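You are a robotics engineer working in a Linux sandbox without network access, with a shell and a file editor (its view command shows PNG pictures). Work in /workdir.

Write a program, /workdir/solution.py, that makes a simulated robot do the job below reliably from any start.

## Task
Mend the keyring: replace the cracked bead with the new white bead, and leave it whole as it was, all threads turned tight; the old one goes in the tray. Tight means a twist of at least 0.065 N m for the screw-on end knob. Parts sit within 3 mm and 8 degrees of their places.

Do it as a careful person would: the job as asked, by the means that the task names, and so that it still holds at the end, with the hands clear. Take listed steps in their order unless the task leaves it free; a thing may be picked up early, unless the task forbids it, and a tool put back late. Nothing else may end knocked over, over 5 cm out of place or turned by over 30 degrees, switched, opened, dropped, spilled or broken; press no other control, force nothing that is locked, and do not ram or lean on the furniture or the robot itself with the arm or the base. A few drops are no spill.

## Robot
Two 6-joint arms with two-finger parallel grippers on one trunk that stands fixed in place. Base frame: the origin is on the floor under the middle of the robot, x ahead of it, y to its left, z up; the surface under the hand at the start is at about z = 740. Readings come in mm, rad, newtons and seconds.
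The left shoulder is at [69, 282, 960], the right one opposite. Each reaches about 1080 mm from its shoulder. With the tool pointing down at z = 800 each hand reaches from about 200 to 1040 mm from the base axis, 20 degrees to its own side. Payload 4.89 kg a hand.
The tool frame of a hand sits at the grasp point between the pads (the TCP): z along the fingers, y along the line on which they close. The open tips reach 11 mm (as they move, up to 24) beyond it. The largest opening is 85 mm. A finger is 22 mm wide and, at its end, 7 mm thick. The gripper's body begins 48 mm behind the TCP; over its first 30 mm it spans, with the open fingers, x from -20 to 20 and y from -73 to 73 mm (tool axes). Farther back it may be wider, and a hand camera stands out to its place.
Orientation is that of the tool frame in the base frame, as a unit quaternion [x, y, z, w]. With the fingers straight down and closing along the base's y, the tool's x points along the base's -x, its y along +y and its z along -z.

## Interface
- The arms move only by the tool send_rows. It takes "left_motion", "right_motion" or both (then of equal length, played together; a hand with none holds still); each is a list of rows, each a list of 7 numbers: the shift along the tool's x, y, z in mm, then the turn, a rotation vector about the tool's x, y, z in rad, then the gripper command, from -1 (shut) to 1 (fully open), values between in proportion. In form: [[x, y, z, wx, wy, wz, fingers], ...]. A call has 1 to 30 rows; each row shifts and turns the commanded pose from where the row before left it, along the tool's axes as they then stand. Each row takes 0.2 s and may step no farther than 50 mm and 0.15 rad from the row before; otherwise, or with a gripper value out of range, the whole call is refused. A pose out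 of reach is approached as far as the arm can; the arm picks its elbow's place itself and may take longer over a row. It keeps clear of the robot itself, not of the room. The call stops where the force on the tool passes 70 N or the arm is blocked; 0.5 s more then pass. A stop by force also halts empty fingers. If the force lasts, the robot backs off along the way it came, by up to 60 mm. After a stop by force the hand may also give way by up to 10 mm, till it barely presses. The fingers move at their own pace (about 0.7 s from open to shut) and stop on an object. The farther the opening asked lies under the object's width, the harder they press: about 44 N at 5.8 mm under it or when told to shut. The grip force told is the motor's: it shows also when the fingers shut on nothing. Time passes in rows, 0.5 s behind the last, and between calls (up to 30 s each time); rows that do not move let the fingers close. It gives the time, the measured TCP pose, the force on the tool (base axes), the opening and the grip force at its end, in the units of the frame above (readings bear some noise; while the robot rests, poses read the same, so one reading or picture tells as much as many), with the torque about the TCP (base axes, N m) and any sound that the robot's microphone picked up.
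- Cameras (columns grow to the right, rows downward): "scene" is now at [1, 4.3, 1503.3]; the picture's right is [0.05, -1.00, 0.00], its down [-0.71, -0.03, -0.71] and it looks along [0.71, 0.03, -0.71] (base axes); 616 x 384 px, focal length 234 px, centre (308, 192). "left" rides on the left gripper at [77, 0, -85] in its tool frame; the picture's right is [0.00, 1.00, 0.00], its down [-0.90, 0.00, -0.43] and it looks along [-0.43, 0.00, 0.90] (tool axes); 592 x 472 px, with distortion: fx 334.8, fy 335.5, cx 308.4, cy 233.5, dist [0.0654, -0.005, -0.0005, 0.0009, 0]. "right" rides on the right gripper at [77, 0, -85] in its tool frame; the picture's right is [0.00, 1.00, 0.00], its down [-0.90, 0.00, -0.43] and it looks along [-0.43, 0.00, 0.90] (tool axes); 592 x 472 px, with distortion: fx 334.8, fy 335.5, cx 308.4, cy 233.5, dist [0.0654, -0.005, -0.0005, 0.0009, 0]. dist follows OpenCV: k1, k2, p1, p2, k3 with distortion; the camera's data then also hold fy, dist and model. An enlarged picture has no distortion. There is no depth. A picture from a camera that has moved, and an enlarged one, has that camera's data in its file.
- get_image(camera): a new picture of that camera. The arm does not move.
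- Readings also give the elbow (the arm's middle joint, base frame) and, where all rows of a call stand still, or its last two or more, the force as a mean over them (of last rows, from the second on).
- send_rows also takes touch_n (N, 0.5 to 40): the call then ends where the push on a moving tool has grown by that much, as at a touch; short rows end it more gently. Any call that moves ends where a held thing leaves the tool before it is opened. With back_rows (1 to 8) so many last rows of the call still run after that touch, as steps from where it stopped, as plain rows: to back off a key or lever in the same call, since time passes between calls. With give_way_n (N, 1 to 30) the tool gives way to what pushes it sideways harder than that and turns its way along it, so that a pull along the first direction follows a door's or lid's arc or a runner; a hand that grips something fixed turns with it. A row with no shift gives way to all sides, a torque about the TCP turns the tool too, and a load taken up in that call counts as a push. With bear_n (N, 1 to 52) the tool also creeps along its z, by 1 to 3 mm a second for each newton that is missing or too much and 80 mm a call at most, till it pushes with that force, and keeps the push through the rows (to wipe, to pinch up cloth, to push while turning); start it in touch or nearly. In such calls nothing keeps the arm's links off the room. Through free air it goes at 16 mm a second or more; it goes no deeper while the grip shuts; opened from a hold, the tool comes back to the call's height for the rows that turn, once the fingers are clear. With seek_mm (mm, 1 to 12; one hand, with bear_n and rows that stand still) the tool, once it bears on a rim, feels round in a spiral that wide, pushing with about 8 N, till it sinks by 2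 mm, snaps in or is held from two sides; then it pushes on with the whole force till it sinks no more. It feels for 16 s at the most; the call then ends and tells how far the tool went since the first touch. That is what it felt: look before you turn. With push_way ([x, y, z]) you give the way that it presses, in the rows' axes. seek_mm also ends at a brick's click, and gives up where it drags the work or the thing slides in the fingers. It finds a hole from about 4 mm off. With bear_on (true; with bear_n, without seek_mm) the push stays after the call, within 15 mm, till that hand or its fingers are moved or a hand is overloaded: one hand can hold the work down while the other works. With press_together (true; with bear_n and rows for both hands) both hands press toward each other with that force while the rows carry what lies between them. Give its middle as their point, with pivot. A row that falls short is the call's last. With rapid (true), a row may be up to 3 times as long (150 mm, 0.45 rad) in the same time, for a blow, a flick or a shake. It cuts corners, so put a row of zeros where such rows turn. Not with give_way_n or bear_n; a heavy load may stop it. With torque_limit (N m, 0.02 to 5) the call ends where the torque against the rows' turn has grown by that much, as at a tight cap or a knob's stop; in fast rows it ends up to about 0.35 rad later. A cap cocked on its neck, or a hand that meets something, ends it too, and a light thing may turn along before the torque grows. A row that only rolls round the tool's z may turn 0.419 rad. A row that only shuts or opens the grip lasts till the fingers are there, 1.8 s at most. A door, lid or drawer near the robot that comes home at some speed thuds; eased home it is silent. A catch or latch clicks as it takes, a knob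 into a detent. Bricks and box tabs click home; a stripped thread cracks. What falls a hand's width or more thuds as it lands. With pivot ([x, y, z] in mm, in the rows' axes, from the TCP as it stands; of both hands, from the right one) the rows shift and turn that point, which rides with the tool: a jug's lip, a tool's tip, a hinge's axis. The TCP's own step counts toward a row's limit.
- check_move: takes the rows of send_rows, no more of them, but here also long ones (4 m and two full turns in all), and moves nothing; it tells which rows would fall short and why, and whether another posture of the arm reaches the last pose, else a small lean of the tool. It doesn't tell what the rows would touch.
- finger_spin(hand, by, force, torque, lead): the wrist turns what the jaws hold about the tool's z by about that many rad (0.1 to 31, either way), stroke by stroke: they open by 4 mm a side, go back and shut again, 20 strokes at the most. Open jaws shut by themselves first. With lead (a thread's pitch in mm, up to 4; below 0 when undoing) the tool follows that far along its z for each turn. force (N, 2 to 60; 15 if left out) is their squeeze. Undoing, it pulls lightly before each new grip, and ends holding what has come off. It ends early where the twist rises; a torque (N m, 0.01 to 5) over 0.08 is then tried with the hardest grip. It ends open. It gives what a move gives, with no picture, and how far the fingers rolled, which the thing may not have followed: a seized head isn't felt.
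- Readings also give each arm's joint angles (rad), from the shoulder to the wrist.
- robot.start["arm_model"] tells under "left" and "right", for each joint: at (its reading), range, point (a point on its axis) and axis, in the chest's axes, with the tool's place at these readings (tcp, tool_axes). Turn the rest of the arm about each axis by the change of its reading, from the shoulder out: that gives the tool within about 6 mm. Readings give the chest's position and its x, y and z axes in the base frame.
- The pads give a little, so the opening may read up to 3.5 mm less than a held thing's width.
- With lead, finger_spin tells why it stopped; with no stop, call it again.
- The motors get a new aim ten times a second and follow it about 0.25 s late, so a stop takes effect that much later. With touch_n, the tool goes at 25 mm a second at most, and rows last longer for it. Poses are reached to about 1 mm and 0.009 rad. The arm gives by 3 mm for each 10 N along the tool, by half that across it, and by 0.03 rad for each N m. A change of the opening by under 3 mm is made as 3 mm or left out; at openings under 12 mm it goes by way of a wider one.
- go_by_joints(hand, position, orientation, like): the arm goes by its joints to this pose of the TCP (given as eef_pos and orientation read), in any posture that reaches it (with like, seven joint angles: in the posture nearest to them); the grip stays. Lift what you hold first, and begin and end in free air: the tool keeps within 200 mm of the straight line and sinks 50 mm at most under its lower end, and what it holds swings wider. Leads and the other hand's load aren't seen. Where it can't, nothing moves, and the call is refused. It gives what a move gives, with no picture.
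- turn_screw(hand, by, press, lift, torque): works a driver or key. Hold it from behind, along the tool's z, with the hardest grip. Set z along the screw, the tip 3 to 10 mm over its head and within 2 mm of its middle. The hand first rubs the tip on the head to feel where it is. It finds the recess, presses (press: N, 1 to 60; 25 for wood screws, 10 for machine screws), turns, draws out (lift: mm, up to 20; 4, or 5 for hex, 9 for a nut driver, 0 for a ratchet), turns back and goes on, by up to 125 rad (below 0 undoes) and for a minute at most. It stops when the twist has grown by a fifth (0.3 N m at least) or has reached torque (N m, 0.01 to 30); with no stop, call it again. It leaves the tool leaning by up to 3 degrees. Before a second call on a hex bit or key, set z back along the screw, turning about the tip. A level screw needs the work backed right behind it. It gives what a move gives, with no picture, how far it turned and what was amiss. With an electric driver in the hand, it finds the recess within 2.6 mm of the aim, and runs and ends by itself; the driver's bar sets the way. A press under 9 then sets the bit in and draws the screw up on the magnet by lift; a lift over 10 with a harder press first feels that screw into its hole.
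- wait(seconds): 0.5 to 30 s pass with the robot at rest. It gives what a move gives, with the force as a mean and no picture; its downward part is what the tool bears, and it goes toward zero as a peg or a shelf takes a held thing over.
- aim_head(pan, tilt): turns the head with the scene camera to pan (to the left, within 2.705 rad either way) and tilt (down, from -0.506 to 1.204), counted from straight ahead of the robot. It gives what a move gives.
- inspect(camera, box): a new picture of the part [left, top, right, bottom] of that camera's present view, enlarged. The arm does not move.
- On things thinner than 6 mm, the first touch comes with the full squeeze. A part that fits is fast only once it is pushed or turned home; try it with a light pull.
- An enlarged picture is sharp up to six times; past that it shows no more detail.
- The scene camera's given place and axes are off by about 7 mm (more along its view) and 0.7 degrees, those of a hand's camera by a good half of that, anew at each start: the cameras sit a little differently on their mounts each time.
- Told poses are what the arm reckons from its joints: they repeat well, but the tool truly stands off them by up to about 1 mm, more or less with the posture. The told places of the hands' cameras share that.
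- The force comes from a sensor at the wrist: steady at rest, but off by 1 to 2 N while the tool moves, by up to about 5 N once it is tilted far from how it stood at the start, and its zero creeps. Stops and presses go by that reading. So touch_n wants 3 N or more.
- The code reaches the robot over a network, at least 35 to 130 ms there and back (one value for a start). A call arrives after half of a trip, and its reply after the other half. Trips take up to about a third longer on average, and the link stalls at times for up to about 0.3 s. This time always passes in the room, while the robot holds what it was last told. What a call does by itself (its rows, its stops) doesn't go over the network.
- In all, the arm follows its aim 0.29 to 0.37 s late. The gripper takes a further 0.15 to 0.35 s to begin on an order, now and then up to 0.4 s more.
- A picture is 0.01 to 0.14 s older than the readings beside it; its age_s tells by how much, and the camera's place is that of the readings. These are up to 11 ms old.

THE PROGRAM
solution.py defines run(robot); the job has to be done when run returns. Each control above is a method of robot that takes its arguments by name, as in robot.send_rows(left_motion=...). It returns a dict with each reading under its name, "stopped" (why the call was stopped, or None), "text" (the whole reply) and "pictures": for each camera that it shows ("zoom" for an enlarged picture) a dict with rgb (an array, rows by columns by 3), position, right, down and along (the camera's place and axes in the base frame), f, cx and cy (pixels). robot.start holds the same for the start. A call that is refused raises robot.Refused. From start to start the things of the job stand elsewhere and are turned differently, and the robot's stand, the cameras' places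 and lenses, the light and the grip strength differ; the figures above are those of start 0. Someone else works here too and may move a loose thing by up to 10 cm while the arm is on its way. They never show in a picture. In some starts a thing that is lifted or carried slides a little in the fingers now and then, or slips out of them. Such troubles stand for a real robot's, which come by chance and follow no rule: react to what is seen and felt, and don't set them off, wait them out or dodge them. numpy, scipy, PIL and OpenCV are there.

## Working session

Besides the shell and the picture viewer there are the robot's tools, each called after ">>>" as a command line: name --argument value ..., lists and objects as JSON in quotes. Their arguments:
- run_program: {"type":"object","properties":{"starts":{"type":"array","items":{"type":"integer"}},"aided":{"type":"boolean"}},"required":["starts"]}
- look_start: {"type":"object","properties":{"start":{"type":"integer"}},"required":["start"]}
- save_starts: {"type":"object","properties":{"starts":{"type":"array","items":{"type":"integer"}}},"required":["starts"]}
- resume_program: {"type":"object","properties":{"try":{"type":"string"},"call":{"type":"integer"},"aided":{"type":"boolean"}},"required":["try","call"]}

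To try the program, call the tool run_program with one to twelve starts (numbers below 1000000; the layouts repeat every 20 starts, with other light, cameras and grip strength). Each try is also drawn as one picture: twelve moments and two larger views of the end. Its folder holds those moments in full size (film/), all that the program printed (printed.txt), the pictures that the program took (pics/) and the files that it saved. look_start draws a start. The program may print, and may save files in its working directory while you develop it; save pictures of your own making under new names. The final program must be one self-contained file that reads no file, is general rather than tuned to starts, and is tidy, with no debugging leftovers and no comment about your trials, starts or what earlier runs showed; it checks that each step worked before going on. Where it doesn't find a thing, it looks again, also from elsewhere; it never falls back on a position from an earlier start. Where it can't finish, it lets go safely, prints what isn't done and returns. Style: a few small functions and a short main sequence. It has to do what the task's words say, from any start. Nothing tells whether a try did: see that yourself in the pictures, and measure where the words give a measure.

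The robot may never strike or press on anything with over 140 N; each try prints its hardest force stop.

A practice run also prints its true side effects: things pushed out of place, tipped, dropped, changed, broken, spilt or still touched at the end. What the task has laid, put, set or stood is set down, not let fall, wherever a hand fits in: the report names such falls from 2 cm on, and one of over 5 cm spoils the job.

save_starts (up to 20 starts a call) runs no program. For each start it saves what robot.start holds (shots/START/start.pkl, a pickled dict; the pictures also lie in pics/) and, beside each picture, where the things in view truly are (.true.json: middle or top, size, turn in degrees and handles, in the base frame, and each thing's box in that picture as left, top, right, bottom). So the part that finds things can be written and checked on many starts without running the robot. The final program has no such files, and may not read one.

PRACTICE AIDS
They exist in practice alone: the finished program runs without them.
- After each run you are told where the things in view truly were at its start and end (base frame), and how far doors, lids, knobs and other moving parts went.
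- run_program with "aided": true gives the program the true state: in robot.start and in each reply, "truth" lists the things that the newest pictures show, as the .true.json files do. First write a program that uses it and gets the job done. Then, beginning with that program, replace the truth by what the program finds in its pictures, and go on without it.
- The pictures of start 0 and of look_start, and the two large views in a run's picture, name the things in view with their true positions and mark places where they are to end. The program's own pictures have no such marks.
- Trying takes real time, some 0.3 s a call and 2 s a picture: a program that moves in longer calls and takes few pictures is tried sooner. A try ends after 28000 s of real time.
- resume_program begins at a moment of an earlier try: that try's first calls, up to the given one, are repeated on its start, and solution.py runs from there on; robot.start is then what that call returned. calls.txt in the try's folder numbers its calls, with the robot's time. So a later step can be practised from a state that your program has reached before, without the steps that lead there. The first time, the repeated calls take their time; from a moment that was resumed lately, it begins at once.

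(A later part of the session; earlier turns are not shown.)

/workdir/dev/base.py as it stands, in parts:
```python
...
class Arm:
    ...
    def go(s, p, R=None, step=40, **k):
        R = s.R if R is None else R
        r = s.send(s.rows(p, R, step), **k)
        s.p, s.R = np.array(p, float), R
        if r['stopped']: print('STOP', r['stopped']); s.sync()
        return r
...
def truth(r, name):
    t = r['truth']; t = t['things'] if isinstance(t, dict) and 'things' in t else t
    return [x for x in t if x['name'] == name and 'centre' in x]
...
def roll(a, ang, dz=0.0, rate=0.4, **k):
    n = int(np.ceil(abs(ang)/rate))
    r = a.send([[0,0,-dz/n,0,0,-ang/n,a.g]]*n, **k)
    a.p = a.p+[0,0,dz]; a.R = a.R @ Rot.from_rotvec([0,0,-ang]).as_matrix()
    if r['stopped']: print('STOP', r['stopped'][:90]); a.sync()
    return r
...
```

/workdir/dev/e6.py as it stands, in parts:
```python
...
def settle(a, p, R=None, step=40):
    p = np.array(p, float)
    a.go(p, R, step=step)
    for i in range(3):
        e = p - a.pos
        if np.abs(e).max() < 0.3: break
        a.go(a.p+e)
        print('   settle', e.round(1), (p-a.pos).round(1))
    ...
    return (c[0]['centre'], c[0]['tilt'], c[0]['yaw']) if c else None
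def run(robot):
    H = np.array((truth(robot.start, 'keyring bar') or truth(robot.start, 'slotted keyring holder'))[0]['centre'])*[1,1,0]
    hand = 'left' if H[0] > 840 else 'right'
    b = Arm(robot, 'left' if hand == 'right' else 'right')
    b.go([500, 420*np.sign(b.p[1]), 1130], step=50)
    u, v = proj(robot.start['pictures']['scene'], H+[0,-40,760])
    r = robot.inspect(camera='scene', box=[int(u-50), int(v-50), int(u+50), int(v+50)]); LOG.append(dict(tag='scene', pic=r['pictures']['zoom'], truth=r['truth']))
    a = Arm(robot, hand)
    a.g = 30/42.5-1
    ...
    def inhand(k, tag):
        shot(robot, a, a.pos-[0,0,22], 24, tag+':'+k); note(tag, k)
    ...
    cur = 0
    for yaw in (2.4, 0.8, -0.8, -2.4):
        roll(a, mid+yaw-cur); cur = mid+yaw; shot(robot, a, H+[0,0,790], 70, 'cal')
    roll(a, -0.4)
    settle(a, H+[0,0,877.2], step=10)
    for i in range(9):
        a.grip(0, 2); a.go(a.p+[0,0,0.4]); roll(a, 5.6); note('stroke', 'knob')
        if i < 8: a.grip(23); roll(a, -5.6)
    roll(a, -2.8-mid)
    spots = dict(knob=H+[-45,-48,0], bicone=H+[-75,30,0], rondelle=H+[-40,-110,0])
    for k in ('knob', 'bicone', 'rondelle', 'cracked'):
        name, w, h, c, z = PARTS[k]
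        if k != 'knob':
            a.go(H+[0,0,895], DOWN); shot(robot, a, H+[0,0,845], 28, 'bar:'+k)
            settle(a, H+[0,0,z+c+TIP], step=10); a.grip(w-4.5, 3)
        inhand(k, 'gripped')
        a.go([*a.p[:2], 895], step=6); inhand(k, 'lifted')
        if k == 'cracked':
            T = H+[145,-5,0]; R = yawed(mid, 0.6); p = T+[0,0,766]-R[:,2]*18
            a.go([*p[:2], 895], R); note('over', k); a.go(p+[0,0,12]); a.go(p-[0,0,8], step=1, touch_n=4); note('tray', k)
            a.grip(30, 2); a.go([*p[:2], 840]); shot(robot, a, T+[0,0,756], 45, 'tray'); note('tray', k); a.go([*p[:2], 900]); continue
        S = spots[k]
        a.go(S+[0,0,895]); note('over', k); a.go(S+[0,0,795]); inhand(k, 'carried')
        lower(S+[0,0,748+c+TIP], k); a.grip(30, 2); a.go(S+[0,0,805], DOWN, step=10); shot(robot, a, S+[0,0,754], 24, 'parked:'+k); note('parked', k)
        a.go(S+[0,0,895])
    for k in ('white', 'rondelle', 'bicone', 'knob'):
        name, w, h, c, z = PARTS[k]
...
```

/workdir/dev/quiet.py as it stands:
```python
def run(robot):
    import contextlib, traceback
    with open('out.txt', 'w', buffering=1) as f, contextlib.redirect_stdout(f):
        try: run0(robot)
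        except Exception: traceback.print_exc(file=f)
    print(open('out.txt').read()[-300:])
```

View /workdir/runs/007_start6/film.png

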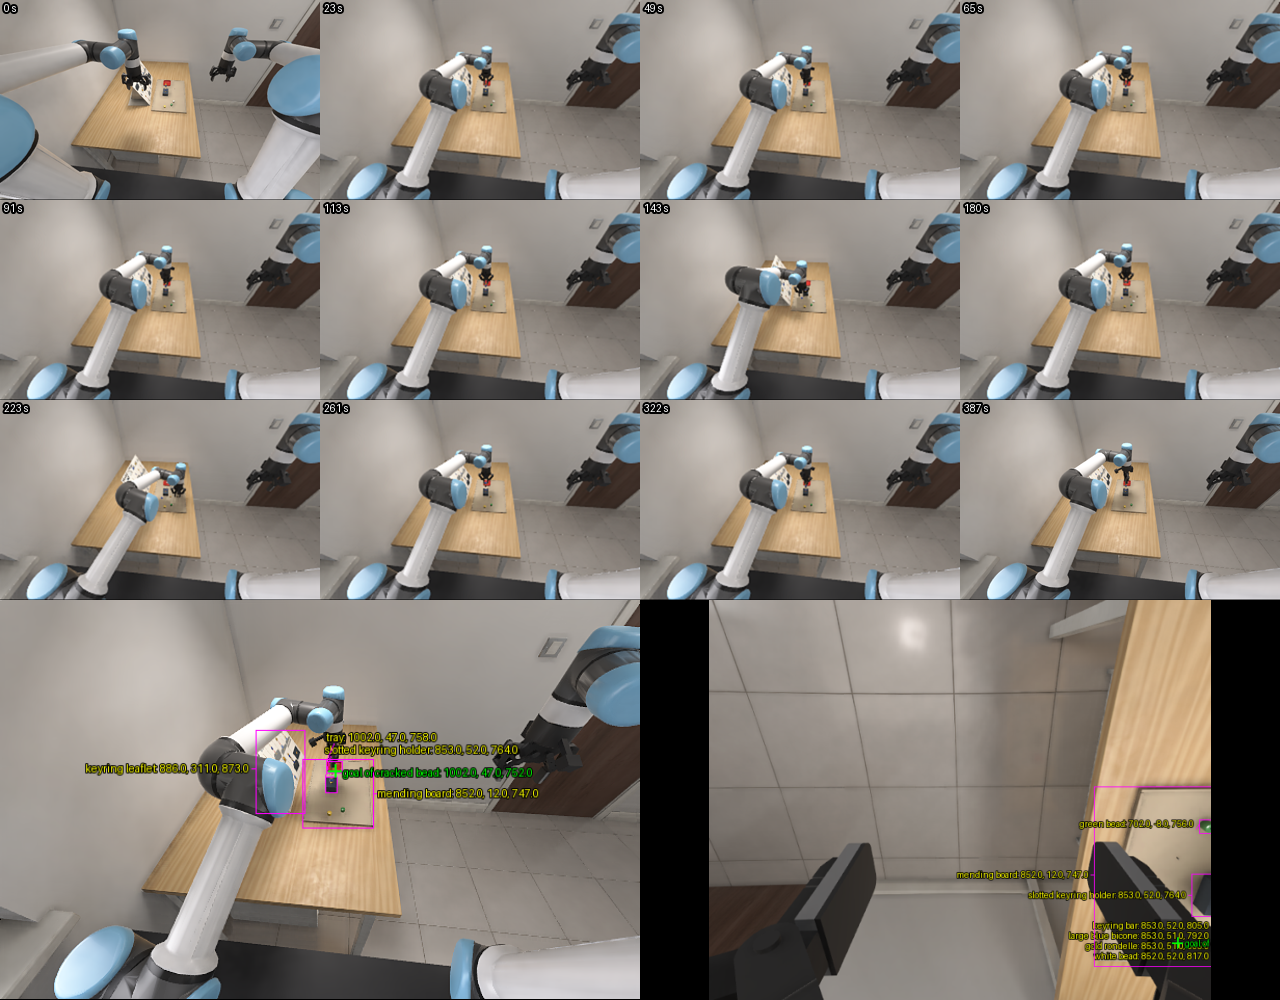

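```bash
cd /workdir; sed -i "s/R = yawed(mid, 0.6)/R = yawed(0.4, 0.6 if hand == 'right' else 0.72)/; s/if np.abs(e).max() < 0.3: break/if np.abs(e[:2]).max() < 0.35: break/; s/a.go(a.p+e)/a.go(a.p+e*(0.5 if i else 0))/" dev/e6.py
cat dev/base.py dev/e6.py | sed 's/^def run(robot):/def run0(robot):/' > solution.py; sed -i 's/\[-300:\]/[-120:]/' dev/quiet.py; cat dev/quiet.py >> solution.py; grep -n "H = " solution.py
```

```text
84:    H = np.array((truth(robot.start, 'keyring bar') or truth(robot.start, 'slotted keyring holder'))[0]['centre'])*[1,1,0]
```

>>> run_program --starts '[0,1,2,3,4,5,6,7,8,9,10,11]' --aided true

```text
start 0: the program ran to its end; ended at 428 s after 288 calls; force stops 2, the hardest at 70 N; side effects: none; picture: runs/008_start0/film.png
truly, at the start (base frame, mm): keyring bar middle [752.0, 2.0, 805.0], turned 0.0 degrees; large blue bicone middle [752.0, 2.0, 792.0], turned 0.0 degrees; gold rondelle middle [752.0, 2.0, 805.0], turned 0.0 degrees; white bead middle [647.0, -73.0, 756.0], turned -19.0 degrees; gold rondelle middle [752.0, 2.0, 830.0], turned 0.0 degrees; large blue bicone middle [752.0, 2.0, 843.0], turned 0.0 degrees; screw-on end knob middle [752.0, 2.0, 858.0], turned 0.0 degrees; cracked bead middle [752.0, 2.0, 817.0], turned 0.0 degrees; tray top [902.0, -3.0, 752.0], turned 0.0 degrees; keyring leaflet middle [698.0, 271.0, 873.0], turned 1.0 degrees; green bead middle [602.0, -58.0, 756.0], turned 0.0 degrees; mending board middle [752.0, -38.0, 747.0], turned 0.0 degrees; slotted keyring holder middle [752.0, 2.0, 764.0], turned 0.0 degrees; yellow bead middle [577.0, -3.0, 756.0], turned 0.0 degrees; tray middle [902.0, -3.0, 758.0], turned 0.0 degrees
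truly, at the end (base frame, mm): keyring bar middle [820.0, 4.0, 781.0], turned -90.0 degrees; large blue bicone middle [830.0, 4.0, 772.0], turned -67.0 degrees; gold rondelle middle [820.0, 4.0, 780.0], turned -80.0 degrees; white bead middle [783.0, 1.0, 789.0], turned 88.0 degrees; gold rondelle middle [800.0, 4.0, 795.0], turned -76.0 degrees; large blue bicone middle [788.0, 3.0, 806.0], turned -75.0 degrees; screw-on end knob middle [775.0, 3.0, 815.0], turned -179.0 degrees; cracked bead middle [810.0, 4.0, 788.0], turned -61.0 degrees; tray top [902.0, -3.0, 752.0], turned 0.0 degrees; slotted keyring holder middle [754.0, 7.0, 764.0], turned 8.0 degrees; mending board middle [752.0, -38.0, 747.0], turned 0.0 degrees; tray middle [902.0, -3.0, 758.0], turned 0.0 degrees; green bead middle [602.0, -58.0, 756.0], turned 0.0 degrees; yellow bead middle [577.0, -3.0, 756.0], turned 0.0 degrees; keyring leaflet middle [698.0, 271.0, 873.0], turned 1.0 degrees
751.2   5.7 872.4] [ 0.6 -0.3 -0.2] 0.0 35.6 ([775.0, 3.0, 815.0], 53, -179.0) ['stops so far: 2, the hardest at 70 N']

start 1: the program ran to its end; ended at 461 s after 275 calls; force stops 1, the hardest at 70 N; side effects: none; picture: runs/008_start1/film.png
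truly, at the start (base frame, mm): keyring bar middle [802.0, 52.0, 805.0], turned 0.0 degrees; large blue bicone middle [802.0, 52.0, 792.0], turned 0.0 degrees; gold rondelle middle [802.0, 52.0, 805.0], turned 0.0 degrees; white bead middle [710.0, 4.0, 756.0], turned 135.0 degrees; gold rondelle middle [802.0, 52.0, 830.0], turned 0.0 degrees; large blue bicone middle [802.0, 52.0, 843.0], turned 0.0 degrees; screw-on end knob middle [802.0, 52.0, 858.0], turned 0.0 degrees; cracked bead middle [802.0, 52.0, 817.0], turned 0.0 degrees; tray top [952.0, 47.0, 752.0], turned 0.0 degrees; keyring leaflet middle [827.0, 298.0, 873.0], turned 4.0 degrees; yellow bead middle [627.0, 47.0, 756.0], turned 0.0 degrees; slotted keyring holder middle [802.0, 52.0, 764.0], turned 0.0 degrees; green bead middle [652.0, -8.0, 756.0], turned 0.0 degrees; mending board middle [802.0, 12.0, 747.0], turned 0.0 degrees
truly, at the end (base frame, mm): keyring bar middle [815.0, 8.0, 756.0], turned -90.0 degrees; large blue bicone middle [828.0, 7.0, 756.0], turned -90.0 degrees; gold rondelle middle [815.0, 8.0, 755.0], turned 90.0 degrees; white bead middle [798.0, 131.0, 757.0], turned 167.0 degrees; gold rondelle middle [790.0, 8.0, 755.0], turned 90.0 degrees; large blue bicone middle [776.0, 8.0, 757.0], turned -90.0 degrees; screw-on end knob middle [759.0, 8.0, 756.0], turned 90.0 degrees; cracked bead middle [802.0, 8.0, 757.0], turned -89.0 degrees; tray top [952.0, 47.0, 752.0], turned 0.0 degrees; slotted keyring holder middle [802.0, 54.0, 764.0], turned -3.0 degrees; mending board middle [802.0, 12.0, 747.0], turned 0.0 degrees; tray middle [952.0, 47.0, 758.0], turned 0.0 degrees; green bead middle [652.0, -8.0, 756.0], turned 0.0 degrees; yellow bead middle [627.0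, 47.0, 756.0], turned 0.0 degrees; keyring leaflet middle [827.0, 298.0, 873.0], turned 4.0 degrees
 [801.8  53.4 873.4] [-0.4 -0.2  0.2] 0.0 32.6 ([759.0, 8.0, 756.0], 90, 90.0) ['stops so far: 1, the hardest at 70 N']

start 2: the program ran to its end; ended at 433 s after 280 calls; force stops 0; side effects: none; picture: runs/008_start2/film.png
truly, at the start (base frame, mm): keyring bar middle [752.0, 2.0, 805.0], turned 0.0 degrees; large blue bicone middle [752.0, 2.0, 792.0], turned 0.0 degrees; gold rondelle middle [752.0, 2.0, 805.0], turned 0.0 degrees; white bead middle [561.0, -51.0, 756.0], turned -37.0 degrees; gold rondelle middle [752.0, 2.0, 830.0], turned 0.0 degrees; large blue bicone middle [752.0, 2.0, 843.0], turned 0.0 degrees; screw-on end knob middle [752.0, 2.0, 858.0], turned 0.0 degrees; cracked bead middle [752.0, 2.0, 817.0], turned 0.0 degrees; tray top [902.0, -3.0, 752.0], turned 0.0 degrees; green bead middle [602.0, -58.0, 756.0], turned 0.0 degrees; keyring leaflet middle [796.0, 269.0, 873.0], turned 7.0 degrees; yellow bead middle [577.0, -3.0, 756.0], turned 0.0 degrees; mending board middle [752.0, -38.0, 747.0], turned 0.0 degrees; slotted keyring holder middle [752.0, 2.0, 764.0], turned 0.0 degrees
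truly, at the end (base frame, mm): keyring bar middle [795.0, 1.0, 783.0], turned 84.0 degrees; large blue bicone middle [806.0, -3.0, 777.0], turned -119.0 degrees; gold rondelle middle [794.0, 2.0, 784.0], turned -55.0 degrees; white bead middle [738.0, 4.0, 788.0], turned -24.0 degrees; gold rondelle middle [772.0, 10.0, 794.0], turned -58.0 degrees; large blue bicone middle [761.0, 14.0, 800.0], turned -28.0 degrees; screw-on end knob middle [748.0, 19.0, 807.0], turned 9.0 degrees; cracked bead middle [783.0, 6.0, 790.0], turned -165.0 degrees; tray top [902.0, -2.0, 752.0], turned 0.0 degrees; slotted keyring holder middle [752.0, 3.0, 764.0], turned 0.0 degrees; mending board middle [752.0, -37.0, 747.0], turned 0.0 degrees; tray middle [902.0, -2.0, 758.0], turned 0.0 degrees; green bead middle [602.0, -57.0, 756.0], turned 0.0 degrees; yellow bead middle [577.0, -2.0, 756.0], turned 0.0 degrees; keyring leaflet middle [796.0, 269.0, 873.0], turned 7.0 degrees
, 807.0], 65, 9.0) []
tight knob 430.4 [751.5   3.6 874.5] [ 0.5 -0.9  0.4] 0.0 30.9 ([748.0, 19.0, 807.0], 65, 9.0) []

start 3: the program ran to its end; ended at 430 s after 289 calls; force stops 1, the hardest at 80 N; side effects: none; picture: runs/008_start3/film.png
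truly, at the start (base frame, mm): keyring bar middle [752.0, 2.0, 805.0], turned 0.0 degrees; large blue bicone middle [752.0, 2.0, 792.0], turned 0.0 degrees; gold rondelle middle [752.0, 2.0, 805.0], turned 0.0 degrees; white bead middle [627.0, -3.0, 756.0], turned 0.0 degrees; gold rondelle middle [752.0, 2.0, 830.0], turned 0.0 degrees; large blue bicone middle [752.0, 2.0, 843.0], turned 0.0 degrees; screw-on end knob middle [752.0, 2.0, 858.0], turned 0.0 degrees; cracked bead middle [752.0, 2.0, 817.0], turned 0.0 degrees; tray top [902.0, -3.0, 752.0], turned 0.0 degrees; keyring leaflet middle [694.0, 265.0, 873.0], turned 13.0 degrees; yellow bead middle [577.0, -3.0, 756.0], turned 0.0 degrees; slotted keyring holder middle [752.0, 2.0, 764.0], turned 0.0 degrees; green bead middle [602.0, -58.0, 756.0], turned 0.0 degrees; mending board middle [752.0, -38.0, 747.0], turned 0.0 degrees
truly, at the end (base frame, mm): keyring bar middle [818.0, -8.0, 773.0], turned -81.0 degrees; large blue bicone middle [829.0, -6.0, 766.0], turned -31.0 degrees; gold rondelle middle [817.0, -8.0, 772.0], turned -31.0 degrees; white bead middle [754.0, 0.0, 788.0], turned 2.0 degrees; gold rondelle middle [796.0, -11.0, 785.0], turned 143.0 degrees; large blue bicone middle [784.0, -13.0, 789.0], turned 120.0 degrees; screw-on end knob middle [768.0, -16.0, 798.0], turned 121.0 degrees; cracked bead middle [806.0, -10.0, 778.0], turned -125.0 degrees; tray top [902.0, -3.0, 752.0], turned 0.0 degrees; slotted keyring holder middle [753.0, 2.0, 764.0], turned 1.0 degrees; mending board middle [752.0, -38.0, 747.0], turned 0.0 degrees; tray middle [902.0, -3.0, 758.0], turned 0.0 degrees; green bead middle [602.0, -58.0, 756.0], turned 0.0 degrees; yellow bead middle [577.0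, -3.0, 756.0], turned 0.0 degrees; keyring leaflet middle [694.0, 265.0, 873.0], turned 13.0 degrees
51.3   2.9 870.3] [-0.5 -0.9  0.2] 0.0 28.2 ([768.0, -16.0, 798.0], 63, 121.0) ['stops so far: 1, the hardest at 80 N']

start 4: the program ran to its end; ended at 318 s after 232 calls; force stops 0; side effects: none; picture: runs/008_start4/film.png
truly, at the start (base frame, mm): keyring bar middle [802.0, 52.0, 805.0], turned 0.0 degrees; large blue bicone middle [802.0, 52.0, 792.0], turned 0.0 degrees; gold rondelle middle [802.0, 52.0, 805.0], turned 0.0 degrees; white bead middle [703.0, -52.0, 756.0], turned -115.0 degrees; gold rondelle middle [802.0, 52.0, 830.0], turned 0.0 degrees; large blue bicone middle [802.0, 52.0, 843.0], turned 0.0 degrees; screw-on end knob middle [802.0, 52.0, 858.0], turned 0.0 degrees; cracked bead middle [802.0, 52.0, 817.0], turned 0.0 degrees; tray top [952.0, 47.0, 752.0], turned 0.0 degrees; keyring leaflet middle [750.0, 287.0, 873.0], turned -3.0 degrees; green bead middle [652.0, -8.0, 756.0], turned 0.0 degrees; yellow bead middle [627.0, 47.0, 756.0], turned 0.0 degrees; mending board middle [802.0, 12.0, 747.0], turned 0.0 degrees; slotted keyring holder middle [802.0, 52.0, 764.0], turned 0.0 degrees
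truly, at the end (base frame, mm): keyring bar middle [863.0, 22.0, 756.0], turned -50.0 degrees; large blue bicone middle [872.0, 30.0, 756.0], turned -51.0 degrees; gold rondelle middle [862.0, 21.0, 755.0], turned 129.0 degrees; white bead middle [776.0, -16.0, 757.0], turned -5.0 degrees; gold rondelle middle [843.0, 5.0, 756.0], turned -48.0 degrees; large blue bicone middle [833.0, -4.0, 757.0], turned -49.0 degrees; screw-on end knob middle [820.0, -15.0, 757.0], turned 131.0 degrees; cracked bead middle [853.0, 13.0, 757.0], turned -52.0 degrees; tray top [952.0, 47.0, 752.0], turned 0.0 degrees; slotted keyring holder middle [805.0, 49.0, 764.0], turned 1.0 degrees; mending board middle [803.0, 12.0, 747.0], turned 0.0 degrees; tray middle [952.0, 47.0, 758.0], turned 0.0 degrees; green bead middle [653.0, -8.0, 756.0], turned 0.0 degrees; yellow bead middle [628.0, 47.0, 756.0], turned 0.0 degrees; keyring leaflet middle [750.0, 287.0, 873.0], turned -3.0 degrees
.0], 89, 131.0) []
tight knob 314.9 [801.9  52.8 879.1] [ 0.1 -0.2 -0.1] 0.0 30.4 ([820.0, -15.0, 757.0], 89, 131.0) []

start 5: the program ran to its end; ended at 470 s after 284 calls; force stops 0; side effects: none; picture: runs/008_start5/film.png
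truly, at the start (base frame, mm): white bead middle [598.0, 3.0, 756.0], turned -59.0 degrees; tray top [952.0, 47.0, 752.0], turned 0.0 degrees; green bead middle [652.0, -8.0, 756.0], turned 0.0 degrees; keyring leaflet middle [729.0, 315.0, 873.0], turned -3.0 degrees; yellow bead middle [627.0, 47.0, 756.0], turned 0.0 degrees; mending board middle [802.0, 12.0, 747.0], turned 0.0 degrees; slotted keyring holder middle [802.0, 52.0, 764.0], turned 0.0 degrees
truly, at the end (base frame, mm): keyring bar middle [813.0, 4.0, 756.0], turned -92.0 degrees; large blue bicone middle [826.0, 4.0, 756.0], turned -91.0 degrees; gold rondelle middle [812.0, 5.0, 755.0], turned -90.0 degrees; white bead middle [804.0, -23.0, 756.0], turned 64.0 degrees; gold rondelle middle [786.0, 6.0, 756.0], turned -92.0 degrees; large blue bicone middle [773.0, 5.0, 757.0], turned -91.0 degrees; screw-on end knob middle [757.0, 6.0, 757.0], turned 88.0 degrees; cracked bead middle [799.0, 5.0, 757.0], turned -91.0 degrees; tray top [952.0, 47.0, 752.0], turned 0.0 degrees; slotted keyring holder middle [803.0, 52.0, 764.0], turned -1.0 degrees; mending board middle [802.0, 12.0, 747.0], turned 0.0 degrees; tray middle [952.0, 47.0, 758.0], turned 0.0 degrees; green bead middle [652.0, -8.0, 756.0], turned 0.0 degrees; yellow bead middle [627.0, 47.0, 756.0], turned 0.0 degrees; keyring leaflet middle [729.0, 315.0, 873.0], turned -3.0 degrees
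 [801.6  52.9 874.4] [0.7 0.2 0.5] 0.0 23.3 None []
tight knob 466.8 [801.5  52.6 874.3] [0.6 0.1 0.3] 0.0 23.5 None []

start 6: the program ran to its end; ended at 434 s after 288 calls; force stops 1, the hardest at 75 N; side effects: none; picture: runs/008_start6/film.png
truly, at the start (base frame, mm): keyring bar middle [852.0, 52.0, 805.0], turned 0.0 degrees; large blue bicone middle [852.0, 52.0, 792.0], turned 0.0 degrees; gold rondelle middle [852.0, 52.0, 805.0], turned 0.0 degrees; white bead middle [743.0, -26.0, 756.0], turned -47.0 degrees; gold rondelle middle [852.0, 52.0, 830.0], turned 0.0 degrees; large blue bicone middle [852.0, 52.0, 843.0], turned 0.0 degrees; screw-on end knob middle [852.0, 52.0, 858.0], turned 0.0 degrees; cracked bead middle [852.0, 52.0, 817.0], turned 0.0 degrees; tray top [1002.0, 47.0, 752.0], turned 0.0 degrees; yellow bead middle [677.0, 47.0, 756.0], turned 0.0 degrees; green bead middle [702.0, -8.0, 756.0], turned 0.0 degrees
truly, at the end (base frame, mm): keyring bar middle [898.0, 47.0, 782.0], turned 9.0 degrees; large blue bicone middle [909.0, 49.0, 775.0], turned -59.0 degrees; gold rondelle middle [898.0, 47.0, 782.0], turned 14.0 degrees; white bead middle [857.0, 61.0, 788.0], turned -57.0 degrees; gold rondelle middle [875.0, 42.0, 796.0], turned 98.0 degrees; large blue bicone middle [864.0, 40.0, 803.0], turned -52.0 degrees; screw-on end knob middle [851.0, 37.0, 812.0], turned -98.0 degrees; cracked bead middle [886.0, 45.0, 791.0], turned 50.0 degrees; tray top [1002.0, 47.0, 752.0], turned 0.0 degrees; slotted keyring holder middle [853.0, 50.0, 764.0], turned 1.0 degrees; mending board middle [852.0, 12.0, 747.0], turned 0.0 degrees; tray middle [1002.0, 47.0, 758.0], turned 0.0 degrees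; green bead middle [702.0, -8.0, 756.0], turned 0.0 degrees; yellow bead middle [677.0, 47.0, 756.0], turned 0.0 degrees; keyring leaflet middle [892.0, 288.0, 873.0], turned 5.0 degrees
852.4  53.8 874.8] [-0.8  1.7 -1. ] 0.0 23.9 ([851.0, 37.0, 812.0], 59, -98.0) ['stops so far: 1, the hardest at 75 N']

start 7: the program ran to its end; ended at 432 s after 288 calls; force stops 1, the hardest at 70 N; side effects: bc cracked was dropped, not set down; picture: runs/008_start7/film.png
truly, at the start (base frame, mm): keyring bar middle [752.0, 2.0, 805.0], turned 0.0 degrees; white bead middle [594.0, -92.0, 756.0], turned -7.0 degrees; tray top [902.0, -3.0, 752.0], turned 0.0 degrees; keyring leaflet middle [660.0, 235.0, 873.0], turned 1.0 degrees; yellow bead middle [577.0, -3.0, 756.0], turned 0.0 degrees; green bead middle [602.0, -58.0, 756.0], turned 0.0 degrees; slotted keyring holder middle [752.0, 2.0, 764.0], turned 0.0 degrees; mending board middle [752.0, -38.0, 747.0], turned 0.0 degrees
truly, at the end (base frame, mm): keyring bar middle [819.0, 6.0, 776.0], turned -85.0 degrees; large blue bicone middle [830.0, 5.0, 769.0], turned -88.0 degrees; gold rondelle middle [819.0, 6.0, 775.0], turned 10.0 degrees; white bead middle [755.0, -15.0, 788.0], turned -18.0 degrees; gold rondelle middle [797.0, 6.0, 788.0], turned 57.0 degrees; large blue bicone middle [786.0, 7.0, 794.0], turned -33.0 degrees; screw-on end knob middle [770.0, 7.0, 804.0], turned 140.0 degrees; cracked bead middle [809.0, 6.0, 782.0], turned -20.0 degrees; tray top [903.0, -3.0, 752.0], turned 0.0 degrees; slotted keyring holder middle [761.0, 1.0, 764.0], turned 6.0 degrees; mending board middle [752.0, -38.0, 747.0], turned 0.0 degrees; tray middle [903.0, -3.0, 758.0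], turned 0.0 degrees; green bead middle [602.0, -58.0, 756.0], turned 2.0 degrees; yellow bead middle [577.0, -3.0, 756.0], turned 0.0 degrees; keyring leaflet middle [660.0, 235.0, 873.0], turned 1.0 degrees
 at 70 N']
tight knob 429.3 [751.6   6.3 874.3] [-0.1 -0.4  0. ] 0.0 27.0 None ['stops so far: 1, the hardest at 70 N']

start 8: the program ran to its end; ended at 440 s after 266 calls; force stops 0; side effects: none; picture: runs/008_start8/film.png
truly, at the start (base frame, mm): keyring bar middle [752.0, 2.0, 805.0], turned 0.0 degrees; large blue bicone middle [752.0, 2.0, 792.0], turned 0.0 degrees; white bead middle [661.0, -93.0, 756.0], turned -138.0 degrees; tray top [902.0, -3.0, 752.0], turned 0.0 degrees; green bead middle [602.0, -58.0, 756.0], turned 0.0 degrees; yellow bead middle [577.0, -3.0, 756.0], turned 0.0 degrees; keyring leaflet middle [825.0, 234.0, 873.0], turned -2.0 degrees; slotted keyring holder middle [752.0, 2.0, 764.0], turned 0.0 degrees; mending board middle [752.0, -38.0, 747.0], turned 0.0 degrees
truly, at the end (base frame, mm): keyring bar middle [750.0, -48.0, 756.0], turned -85.0 degrees; large blue bicone middle [761.0, -47.0, 757.0], turned -86.0 degrees; gold rondelle middle [748.0, -48.0, 755.0], turned -85.0 degrees; white bead middle [748.0, -99.0, 757.0], turned -147.0 degrees; gold rondelle middle [723.0, -50.0, 755.0], turned -85.0 degrees; large blue bicone middle [710.0, -52.0, 757.0], turned -87.0 degrees; screw-on end knob middle [694.0, -53.0, 756.0], turned 95.0 degrees; cracked bead middle [736.0, -49.0, 757.0], turned -86.0 degrees; tray top [902.0, -3.0, 752.0], turned 0.0 degrees; slotted keyring holder middle [753.0, 2.0, 764.0], turned -1.0 degrees; mending board middle [752.0, -38.0, 747.0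], turned 0.0 degrees; tray middle [902.0, -3.0, 758.0], turned 0.0 degrees; green bead middle [602.0, -58.0, 756.0], turned 0.0 degrees; yellow bead middle [577.0, -3.0, 756.0], turned 0.0 degrees; keyring leaflet middle [825.0, 234.0, 873.0], turned -2.0 degrees
7   2.9 873.4] [-1.   0.3  0.8] 0.0 31.0 None []
tight knob 437.1 [751.6   3.1 873.4] [-0.4  0.1  0.4] 0.0 30.8 None []

start 9: the program ran to its end; ended at 441 s after 289 calls; force stops 1, the hardest at 78 N; side effects: none; picture: runs/008_start9/film.png
truly, at the start (base frame, mm): keyring bar middle [752.0, 2.0, 805.0], turned 0.0 degrees; white bead middle [559.0, -71.0, 756.0], turned 79.0 degrees; tray top [902.0, -3.0, 752.0], turned 0.0 degrees; keyring leaflet middle [663.0, 249.0, 873.0], turned 6.0 degrees; green bead middle [602.0, -58.0, 756.0], turned 0.0 degrees; yellow bead middle [577.0, -3.0, 756.0], turned 0.0 degrees; slotted keyring holder middle [752.0, 2.0, 764.0], turned 0.0 degrees; mending board middle [752.0, -38.0, 747.0], turned 0.0 degrees
truly, at the end (base frame, mm): keyring bar middle [818.0, 3.0, 771.0], turned 108.0 degrees; large blue bicone middle [829.0, 7.0, 765.0], turned -36.0 degrees; gold rondelle middle [818.0, 2.0, 770.0], turned 39.0 degrees; white bead middle [762.0, 7.0, 788.0], turned 63.0 degrees; gold rondelle middle [797.0, -5.0, 781.0], turned 88.0 degrees; large blue bicone middle [784.0, -10.0, 789.0], turned -60.0 degrees; screw-on end knob middle [771.0, -15.0, 795.0], turned -63.0 degrees; cracked bead middle [808.0, -1.0, 776.0], turned 25.0 degrees; tray top [902.0, -3.0, 752.0], turned 0.0 degrees; slotted keyring holder middle [752.0, 2.0, 764.0], turned 0.0 degrees; mending board middle [752.0, -38.0, 747.0], turned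 0.0 degrees; tray middle [902.0, -3.0, 758.0], turned 0.0 degrees; green bead middle [602.0, -58.0, 756.0], turned 0.0 degrees; yellow bead middle [577.0, -3.0, 756.0], turned 0.0 degrees; keyring leaflet middle [663.0, 249.0, 873.0], turned 6.0 degrees
52.5   2.7 870.6] [ 0.3  0.5 -0.3] 0.0 30.5 ([771.0, -15.0, 795.0], 65, -63.0) ['stops so far: 1, the hardest at 78 N']

start 10: the program ran to its end; ended at 449 s after 284 calls; force stops 0; side effects: bc cracked was dropped, not set down; picture: runs/008_start10/film.png
truly, at the start (base frame, mm): keyring bar middle [802.0, 52.0, 805.0], turned 0.0 degrees; large blue bicone middle [802.0, 52.0, 792.0], turned 0.0 degrees; gold rondelle middle [802.0, 52.0, 805.0], turned 0.0 degrees; white bead middle [697.0, 10.0, 756.0], turned -175.0 degrees; gold rondelle middle [802.0, 52.0, 830.0], turned 0.0 degrees; cracked bead middle [802.0, 52.0, 817.0], turned 0.0 degrees; tray top [952.0, 47.0, 752.0], turned 0.0 degrees; keyring leaflet middle [727.0, 312.0, 873.0], turned -5.0 degrees; green bead middle [652.0, -8.0, 756.0], turned 0.0 degrees; yellow bead middle [627.0, 47.0, 756.0], turned 0.0 degrees
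truly, at the end (base frame, mm): keyring bar middle [867.0, 70.0, 756.0], turned 50.0 degrees; large blue bicone middle [876.0, 62.0, 756.0], turned -131.0 degrees; gold rondelle middle [866.0, 70.0, 755.0], turned -131.0 degrees; white bead middle [812.0, 61.0, 789.0], turned 137.0 degrees; gold rondelle middle [847.0, 86.0, 756.0], turned -130.0 degrees; large blue bicone middle [837.0, 95.0, 756.0], turned -130.0 degrees; screw-on end knob middle [824.0, 106.0, 756.0], turned -130.0 degrees; cracked bead middle [857.0, 78.0, 757.0], turned 48.0 degrees; tray top [952.0, 47.0, 752.0], turned 0.0 degrees; slotted keyring holder middle [802.0, 52.0, 764.0], turned 0.0 degrees; mending board middle [802.0, 12.0, 747.0], turned 0.0 degrees; tray middle [952.0, 47.0, 758.0], turned 0.0 degrees; green bead middle [652.0, -7.0, 756.0], turned 0.0 degrees; yellow bead middle [627.0, 48.0, 756.0], turned 0.0 degrees; keyring leaflet middle [727.0, 312.0, 873.0], turned -5.0 degrees
], 90, -130.0) []
tight knob 446.0 [801.6  52.8 873.6] [-0.1 -0.5  0.1] 0.0 24.4 ([824.0, 106.0, 756.0], 90, -130.0) []

start 11: the program ran to its end; ended at 444 s after 291 calls; force stops 1, the hardest at 78 N; side effects: none; picture: runs/008_start11/film.png
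truly, at the start (base frame, mm): keyring bar middle [752.0, 2.0, 805.0], turned 0.0 degrees; large blue bicone middle [752.0, 2.0, 792.0], turned 0.0 degrees; gold rondelle middle [752.0, 2.0, 805.0], turned 0.0 degrees; white bead middle [650.0, -92.0, 756.0], turned -119.0 degrees; gold rondelle middle [752.0, 2.0, 830.0], turned 0.0 degrees; large blue bicone middle [752.0, 2.0, 843.0], turned 0.0 degrees; screw-on end knob middle [752.0, 2.0, 858.0], turned 0.0 degrees; cracked bead middle [752.0, 2.0, 817.0], turned 0.0 degrees; tray top [902.0, -3.0, 752.0], turned 0.0 degrees; keyring leaflet middle [635.0, 239.0, 873.0], turned 1.0 degrees; green bead middle [602.0, -58.0, 756.0], turned 0.0 degrees; yellow bead middle [577.0, -3.0, 756.0], turned 0.0 degrees
truly, at the end (base frame, mm): keyring bar middle [787.0, 0.0, 786.0], turned -33.0 degrees; large blue bicone middle [800.0, -1.0, 782.0], turned -93.0 degrees; gold rondelle middle [785.0, 0.0, 787.0], turned -84.0 degrees; white bead middle [694.0, -50.0, 756.0], turned -134.0 degrees; gold rondelle middle [761.0, 1.0, 791.0], turned -92.0 degrees; large blue bicone middle [748.0, 1.0, 794.0], turned 84.0 degrees; screw-on end knob middle [733.0, 1.0, 798.0], turned -124.0 degrees; cracked bead middle [773.0, 0.0, 790.0], turned -95.0 degrees; tray top [902.0, -3.0, 752.0], turned 0.0 degrees; slotted keyring holder middle [753.0, 2.0, 764.0], turned 1.0 degrees; mending board middle [752.0, -38.0, 747.0], turned 0.0 degrees; tray middle [902.0, -3.0, 758.0], turned 0.0 degrees; green bead middle [602.0, -58.0, 756.0], turned 0.0 degrees; yellow bead middle [577.0, -3.0, 756.0], turned 0.0 degrees; keyring leaflet middle [635.0, 239.0, 873.0], turned 1.0 degrees
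752.2   2.8 867.7] [-0.2 -0.4  0.2] 0.0 30.0 ([733.0, 1.0, 798.0], 77, -124.0) ['stops so far: 1, the hardest at 78 N']
```

```bash
cd /workdir; for s in 0 6 4; do head -17 runs/008_start$s/out.txt | cut -c1-130; done; for s in 1 2 3 5 7 8 9 10 11; do grep -m1 "gripped knob" runs/008_start$s/out.txt | cut -c1-130; done
python3 -c "
import pickle
for s in [0,6]:
  for e in pickle.load(open(f'runs/008_start{s}/log.pkl','rb'))[6:8]:
    print(e['tag'],[(t['name'][:9],t['centre'],t['yaw']) for t in e['truth'] if t['name'][:9] in ('keyring b','screw-on ')])
"
```

```text
mid 0.353 ["right joints allow a turn about the tool's z of: [2.618, -3.316]"]
   settle [ 0.6 -0.2  0.2] [ 0.5  0.3 -0.1]
   settle [ 0.5  0.3 -0.1] [ 0.5  0.3 -0.1]
   settle [ 0.5  0.3 -0.1] [-0.8 -0.6  0.1]
stroke knob 24.0 [752.5   2.3 877.8] [-0.1 -0.3 -0.5] 14.0 44.2 ([752.0, 2.0, 859.0], 1, -39.0) []
stroke knob 34.6 [752.2   2.3 878.2] [-0.5  0.7 -0.2] 13.5 44.2 ([752.0, 2.0, 859.0], 0, -78.0) []
stroke knob 45.3 [752.2   2.6 878.6] [-1.3  0.4 -1. ] 14.0 43.8 ([752.0, 3.0, 860.0], 0, -117.0) []
stroke knob 56.4 [752.    1.7 879. ] [ 0.  -0.7 -0.7] 13.5 43.9 ([752.0, 2.0, 860.0], 0, -157.0) []
stroke knob 67.1 [752.5   2.1 879.1] [ 0.5  0.2 -0.7] 13.5 43.3 ([753.0, 2.0, 861.0], 0, 164.0) []
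stroke knob 78.0 [752.3   2.4 879.4] [ 0.5  0.4 -1.5] 13.5 43.4 ([752.0, 2.0, 861.0], 0, 124.0) []
stroke knob 88.8 [752.5   2.  880. ] [-0.3 -0.1 -1.1] 14.0 44.4 ([752.0, 2.0, 861.0], 0, 85.0) []
stroke knob 99.3 [752.1   2.3 880.2] [ 0.7  0.5 -0.7] 14.0 43.7 ([752.0, 2.0, 861.0], 1, 45.0) []
stroke knob 110.0 [752.4   2.2 880.7] [-0.1  0.5 -0.4] 14.0 44.0 ([753.0, 2.0, 862.0], 0, 6.0) []
gripped knob 112.3 [752.6   1.8 880.3] [ 0.  -0.2 -0.5] 14.0 43.3 ([752.0, 2.0, 861.0], 0, -175.0) []
lifted knob 113.7 [752.4   2.4 894.9] [ 0.3  0.4 -1.1] 14.0 43.3 ([752.0, 2.0, 876.0], 0, -175.0) []
over knob 114.8 [707.1 -45.8 895.9] [0.3 1.3 1.4] 14.9 44.2 ([707.0, -46.0, 875.0], 30, -166.0) []
carried knob 116.1 [706.9 -46.2 794.7] [-0.8 -0.3  1.1] 13.5 44.1 ([709.0, -46.0, 771.0], 79, -125.0) []
mid -0.34 ["left joints allow a turn about the tool's z of: [3.316, -2.618]"]
   settle [0.  0.5 0.3] [-0.2  0.5  0.1]
   settle [-0.2  0.5  0.1] [-0.2  0.5  0.1]
   settle [-0.2  0.5  0.1] [-0.2  0.5  0.1]
stroke knob 23.8 [851.9  52.1 877.6] [-0.4  1.5 -1. ] 14.1 29.9 ([852.0, 52.0, 859.0], 0, -39.0) []
stroke knob 34.5 [851.9  51.8 878.4] [-0.2  1.3 -1. ] 14.1 29.8 ([852.0, 52.0, 859.0], 0, -78.0) []
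stroke knob 45.0 [852.   52.4 878.3] [-0.4  0.9 -1.2] 13.7 29.3 ([852.0, 53.0, 860.0], 0, -117.0) []
stroke knob 55.6 [851.8  52.1 879. ] [-0.5  1.5 -0.4] 14.1 30.1 ([852.0, 52.0, 860.0], 0, -156.0) []
stroke knob 66.5 [851.9  52.2 879.1] [-0.5  1.2 -1.3] 13.7 29.7 ([852.0, 53.0, 861.0], 0, 165.0) []
stroke knob 77.0 [851.9  52.3 879.4] [-0.3  1.4 -1.2] 13.7 29.0 ([852.0, 52.0, 861.0], 0, 125.0) []
stroke knob 87.5 [851.8  52.3 879.9] [ 0.3  1.3 -0.8] 13.7 29.8 ([852.0, 53.0, 861.0], 0, 86.0) []
stroke knob 98.2 [852.   51.9 880.1] [-0.7  0.2 -0.3] 14.1 29.8 ([852.0, 52.0, 862.0], 0, 47.0) []
stroke knob 108.7 [851.9  52.1 880.5] [ 0.   0.9 -0.7] 14.1 29.8 ([852.0, 52.0, 861.0], 1, 8.0) []
gripped knob 110.7 [852.1  51.9 880.4] [ 0.1  2.2 -0.9] 14.1 29.7 ([852.0, 52.0, 861.0], 1, -134.0) []
lifted knob 112.1 [851.9  51.8 894.8] [ 0.   1.5 -1.1] 14.1 30.2 ([852.0, 52.0, 876.0], 1, -133.0) []
over knob 113.4 [807.2   3.5 895.7] [-0.9  0.9  1.1] 14.8 30.3 ([807.0, 3.0, 874.0], 32, -123.0) []
STOP stopped in row 3 (left hand): the held thing left the tool; the commanded pose is now the measured one
mid 0.387 ["right joints allow a turn about the tool's z of: [2.618, -3.316]"]
   settle [0.2 0.7 0.2] [0.1 0.9 0.4]
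   settle [0.1 0.9 0.4] [ 0.2 -0.2  0.5]
stroke knob 23.4 [802.3  51.9 877.3] [ 0.4  1.5 -0.3] 13.9 37.9 ([802.0, 52.0, 859.0], 1, -39.0) []
stroke knob 34.7 [802.4  52.  877.6] [ 0.7  1.  -0.3] 13.5 37.9 ([801.0, 52.0, 859.0], 0, -77.0) []
stroke knob 45.4 [802.1  51.9 877.9] [ 0.4  1.1 -0.2] 13.9 37.7 ([801.0, 52.0, 860.0], 0, -115.0) []
stroke knob 56.0 [802.1  52.  878.5] [ 0.7  0.4 -0.4] 13.5 37.7 ([801.0, 52.0, 860.0], 0, -155.0) []
stroke knob 66.6 [802.3  52.2 879.2] [ 0.3  0.7 -0.1] 13.5 37.4 ([801.0, 52.0, 861.0], 0, 165.0) []
stroke knob 77.1 [802.4  52.4 879.5] [ 0.7  0.7 -0.7] 13.9 37.6 ([801.0, 52.0, 861.0], 0, 125.0) []
stroke knob 87.7 [801.7  52.  879.6] [ 0.9 -0.6 -0.4] 13.9 37.7 ([801.0, 52.0, 861.0], 0, 85.0) []
stroke knob 98.3 [801.7  51.6 879.9] [ 0.6  0.4 -0.4] 13.9 37.7 ([801.0, 51.0, 862.0], 1, 46.0) []
stroke knob 109.2 [801.8  51.8 880.4] [ 0.4 -0.2 -0.6] 13.9 38.4 ([802.0, 52.0, 862.0], 0, 7.0) []
gripped knob 111.5 [802.   52.2 880.7] [ 0.1  0.2 -0.9] 13.9 37.8 ([801.0, 52.0, 862.0], 0, -176.0) []
lifted knob 112.8 [801.9  52.2 894.8] [ 0.2  0.  -0.7] 13.9 37.4 ([801.0, 52.0, 876.0], 0, -175.0) []
over knob 114.1 [756.3   3.4 896.1] [-0.5 -0.3  1.6] 13.9 38.5 ([756.0, 3.0, 874.0], 32, -164.0) []
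carried knob 115.4 [757.    3.  794.7] [ 0.6 -0.6 -0.7] 0.0 30.0 ([759.0, 2.0, 755.0], 94, 111.0) []
STOP stopped in row 1 (right hand): the held thing left the tool; the commanded pose is now the measured one
gripped knob 123.5 [802.   52.1 880.6] [-0.3  0.1  0.7] 14.0 40.8 ([802.0, 52.0, 861.0], 0, -178.0) []
gripped knob 110.9 [751.6   2.1 880.2] [-0.2 -0.4  0.3] 14.1 37.5 ([752.0, 2.0, 861.0], 0, -173.0) []
gripped knob 110.5 [751.9   2.3 880.5] [-0.5  0.  -0.1] 13.6 34.5 ([752.0, 2.0, 862.0], 0, -172.0) []
gripped knob 117.1 [801.7  52.2 880.4] [0.6 0.5 0.1] 14.1 28.5 ([802.0, 52.0, 861.0], 0, -176.0) []
gripped knob 110.0 [751.1   1.5 880.6] [ 0.   0.3 -0.3] 14.0 32.9 ([751.0, 2.0, 862.0], 0, -173.0) []
gripped knob 114.9 [751.7   2.1 880.5] [-0.4  0.6 -0.3] 14.0 38.2 ([752.0, 2.0, 861.0], 0, -174.0) []
gripped knob 113.8 [752.3   1.6 880.1] [ 0.1 -0.1  0.1] 14.0 37.5 ([752.0, 2.0, 861.0], 1, -173.0) []
gripped knob 117.4 [802.2  51.9 881.4] [-0.6 -0.3 -0.7] 14.0 30.0 ([802.0, 52.0, 862.0], 0, -176.0) []
gripped knob 113.7 [752.3   2.2 881. ] [ 0.   0.3 -0.1] 14.0 36.6 ([752.0, 2.0, 861.0], 0, -173.0) []
gripped:knob [('keyring b', [752.0, 2.0, 805.0], -2.0), ('screw-on ', [752.0, 2.0, 861.0], -175.0)]
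lifted:knob [('keyring b', [752.0, 2.0, 820.0], 0.0), ('screw-on ', [752.0, 2.0, 876.0], -175.0)]
gripped:knob [('keyring b', [853.0, 52.0, 805.0], 0.0), ('screw-on ', [852.0, 52.0, 861.0], -134.0)]
lifted:knob [('keyring b', [853.0, 52.0, 819.0], 0.0), ('screw-on ', [852.0, 52.0, 876.0], -133.0)]
```

```bash
cd /workdir; python3 - <<'EOF'
s=open('dev/e6.py').read()
s=s.replace("    roll(a, -2.8-mid)\n","    inhand('knob', 'unscrewed'); a.go(a.p+[0,0,12], step=4); inhand('knob', 'pulled')\n    if truth(a.r, 'keyring bar')[0]['centre'][2] > 807: print('NOT OFF'); return\n    roll(a, -2.8-mid)\n")
open('dev/e6.py','w').write(s)
EOF
cat dev/base.py dev/e6.py | sed 's/^def run(robot):/def run0(robot):/' > solution.py; cat dev/quiet.py >> solution.py
```

```text
(no output)
```

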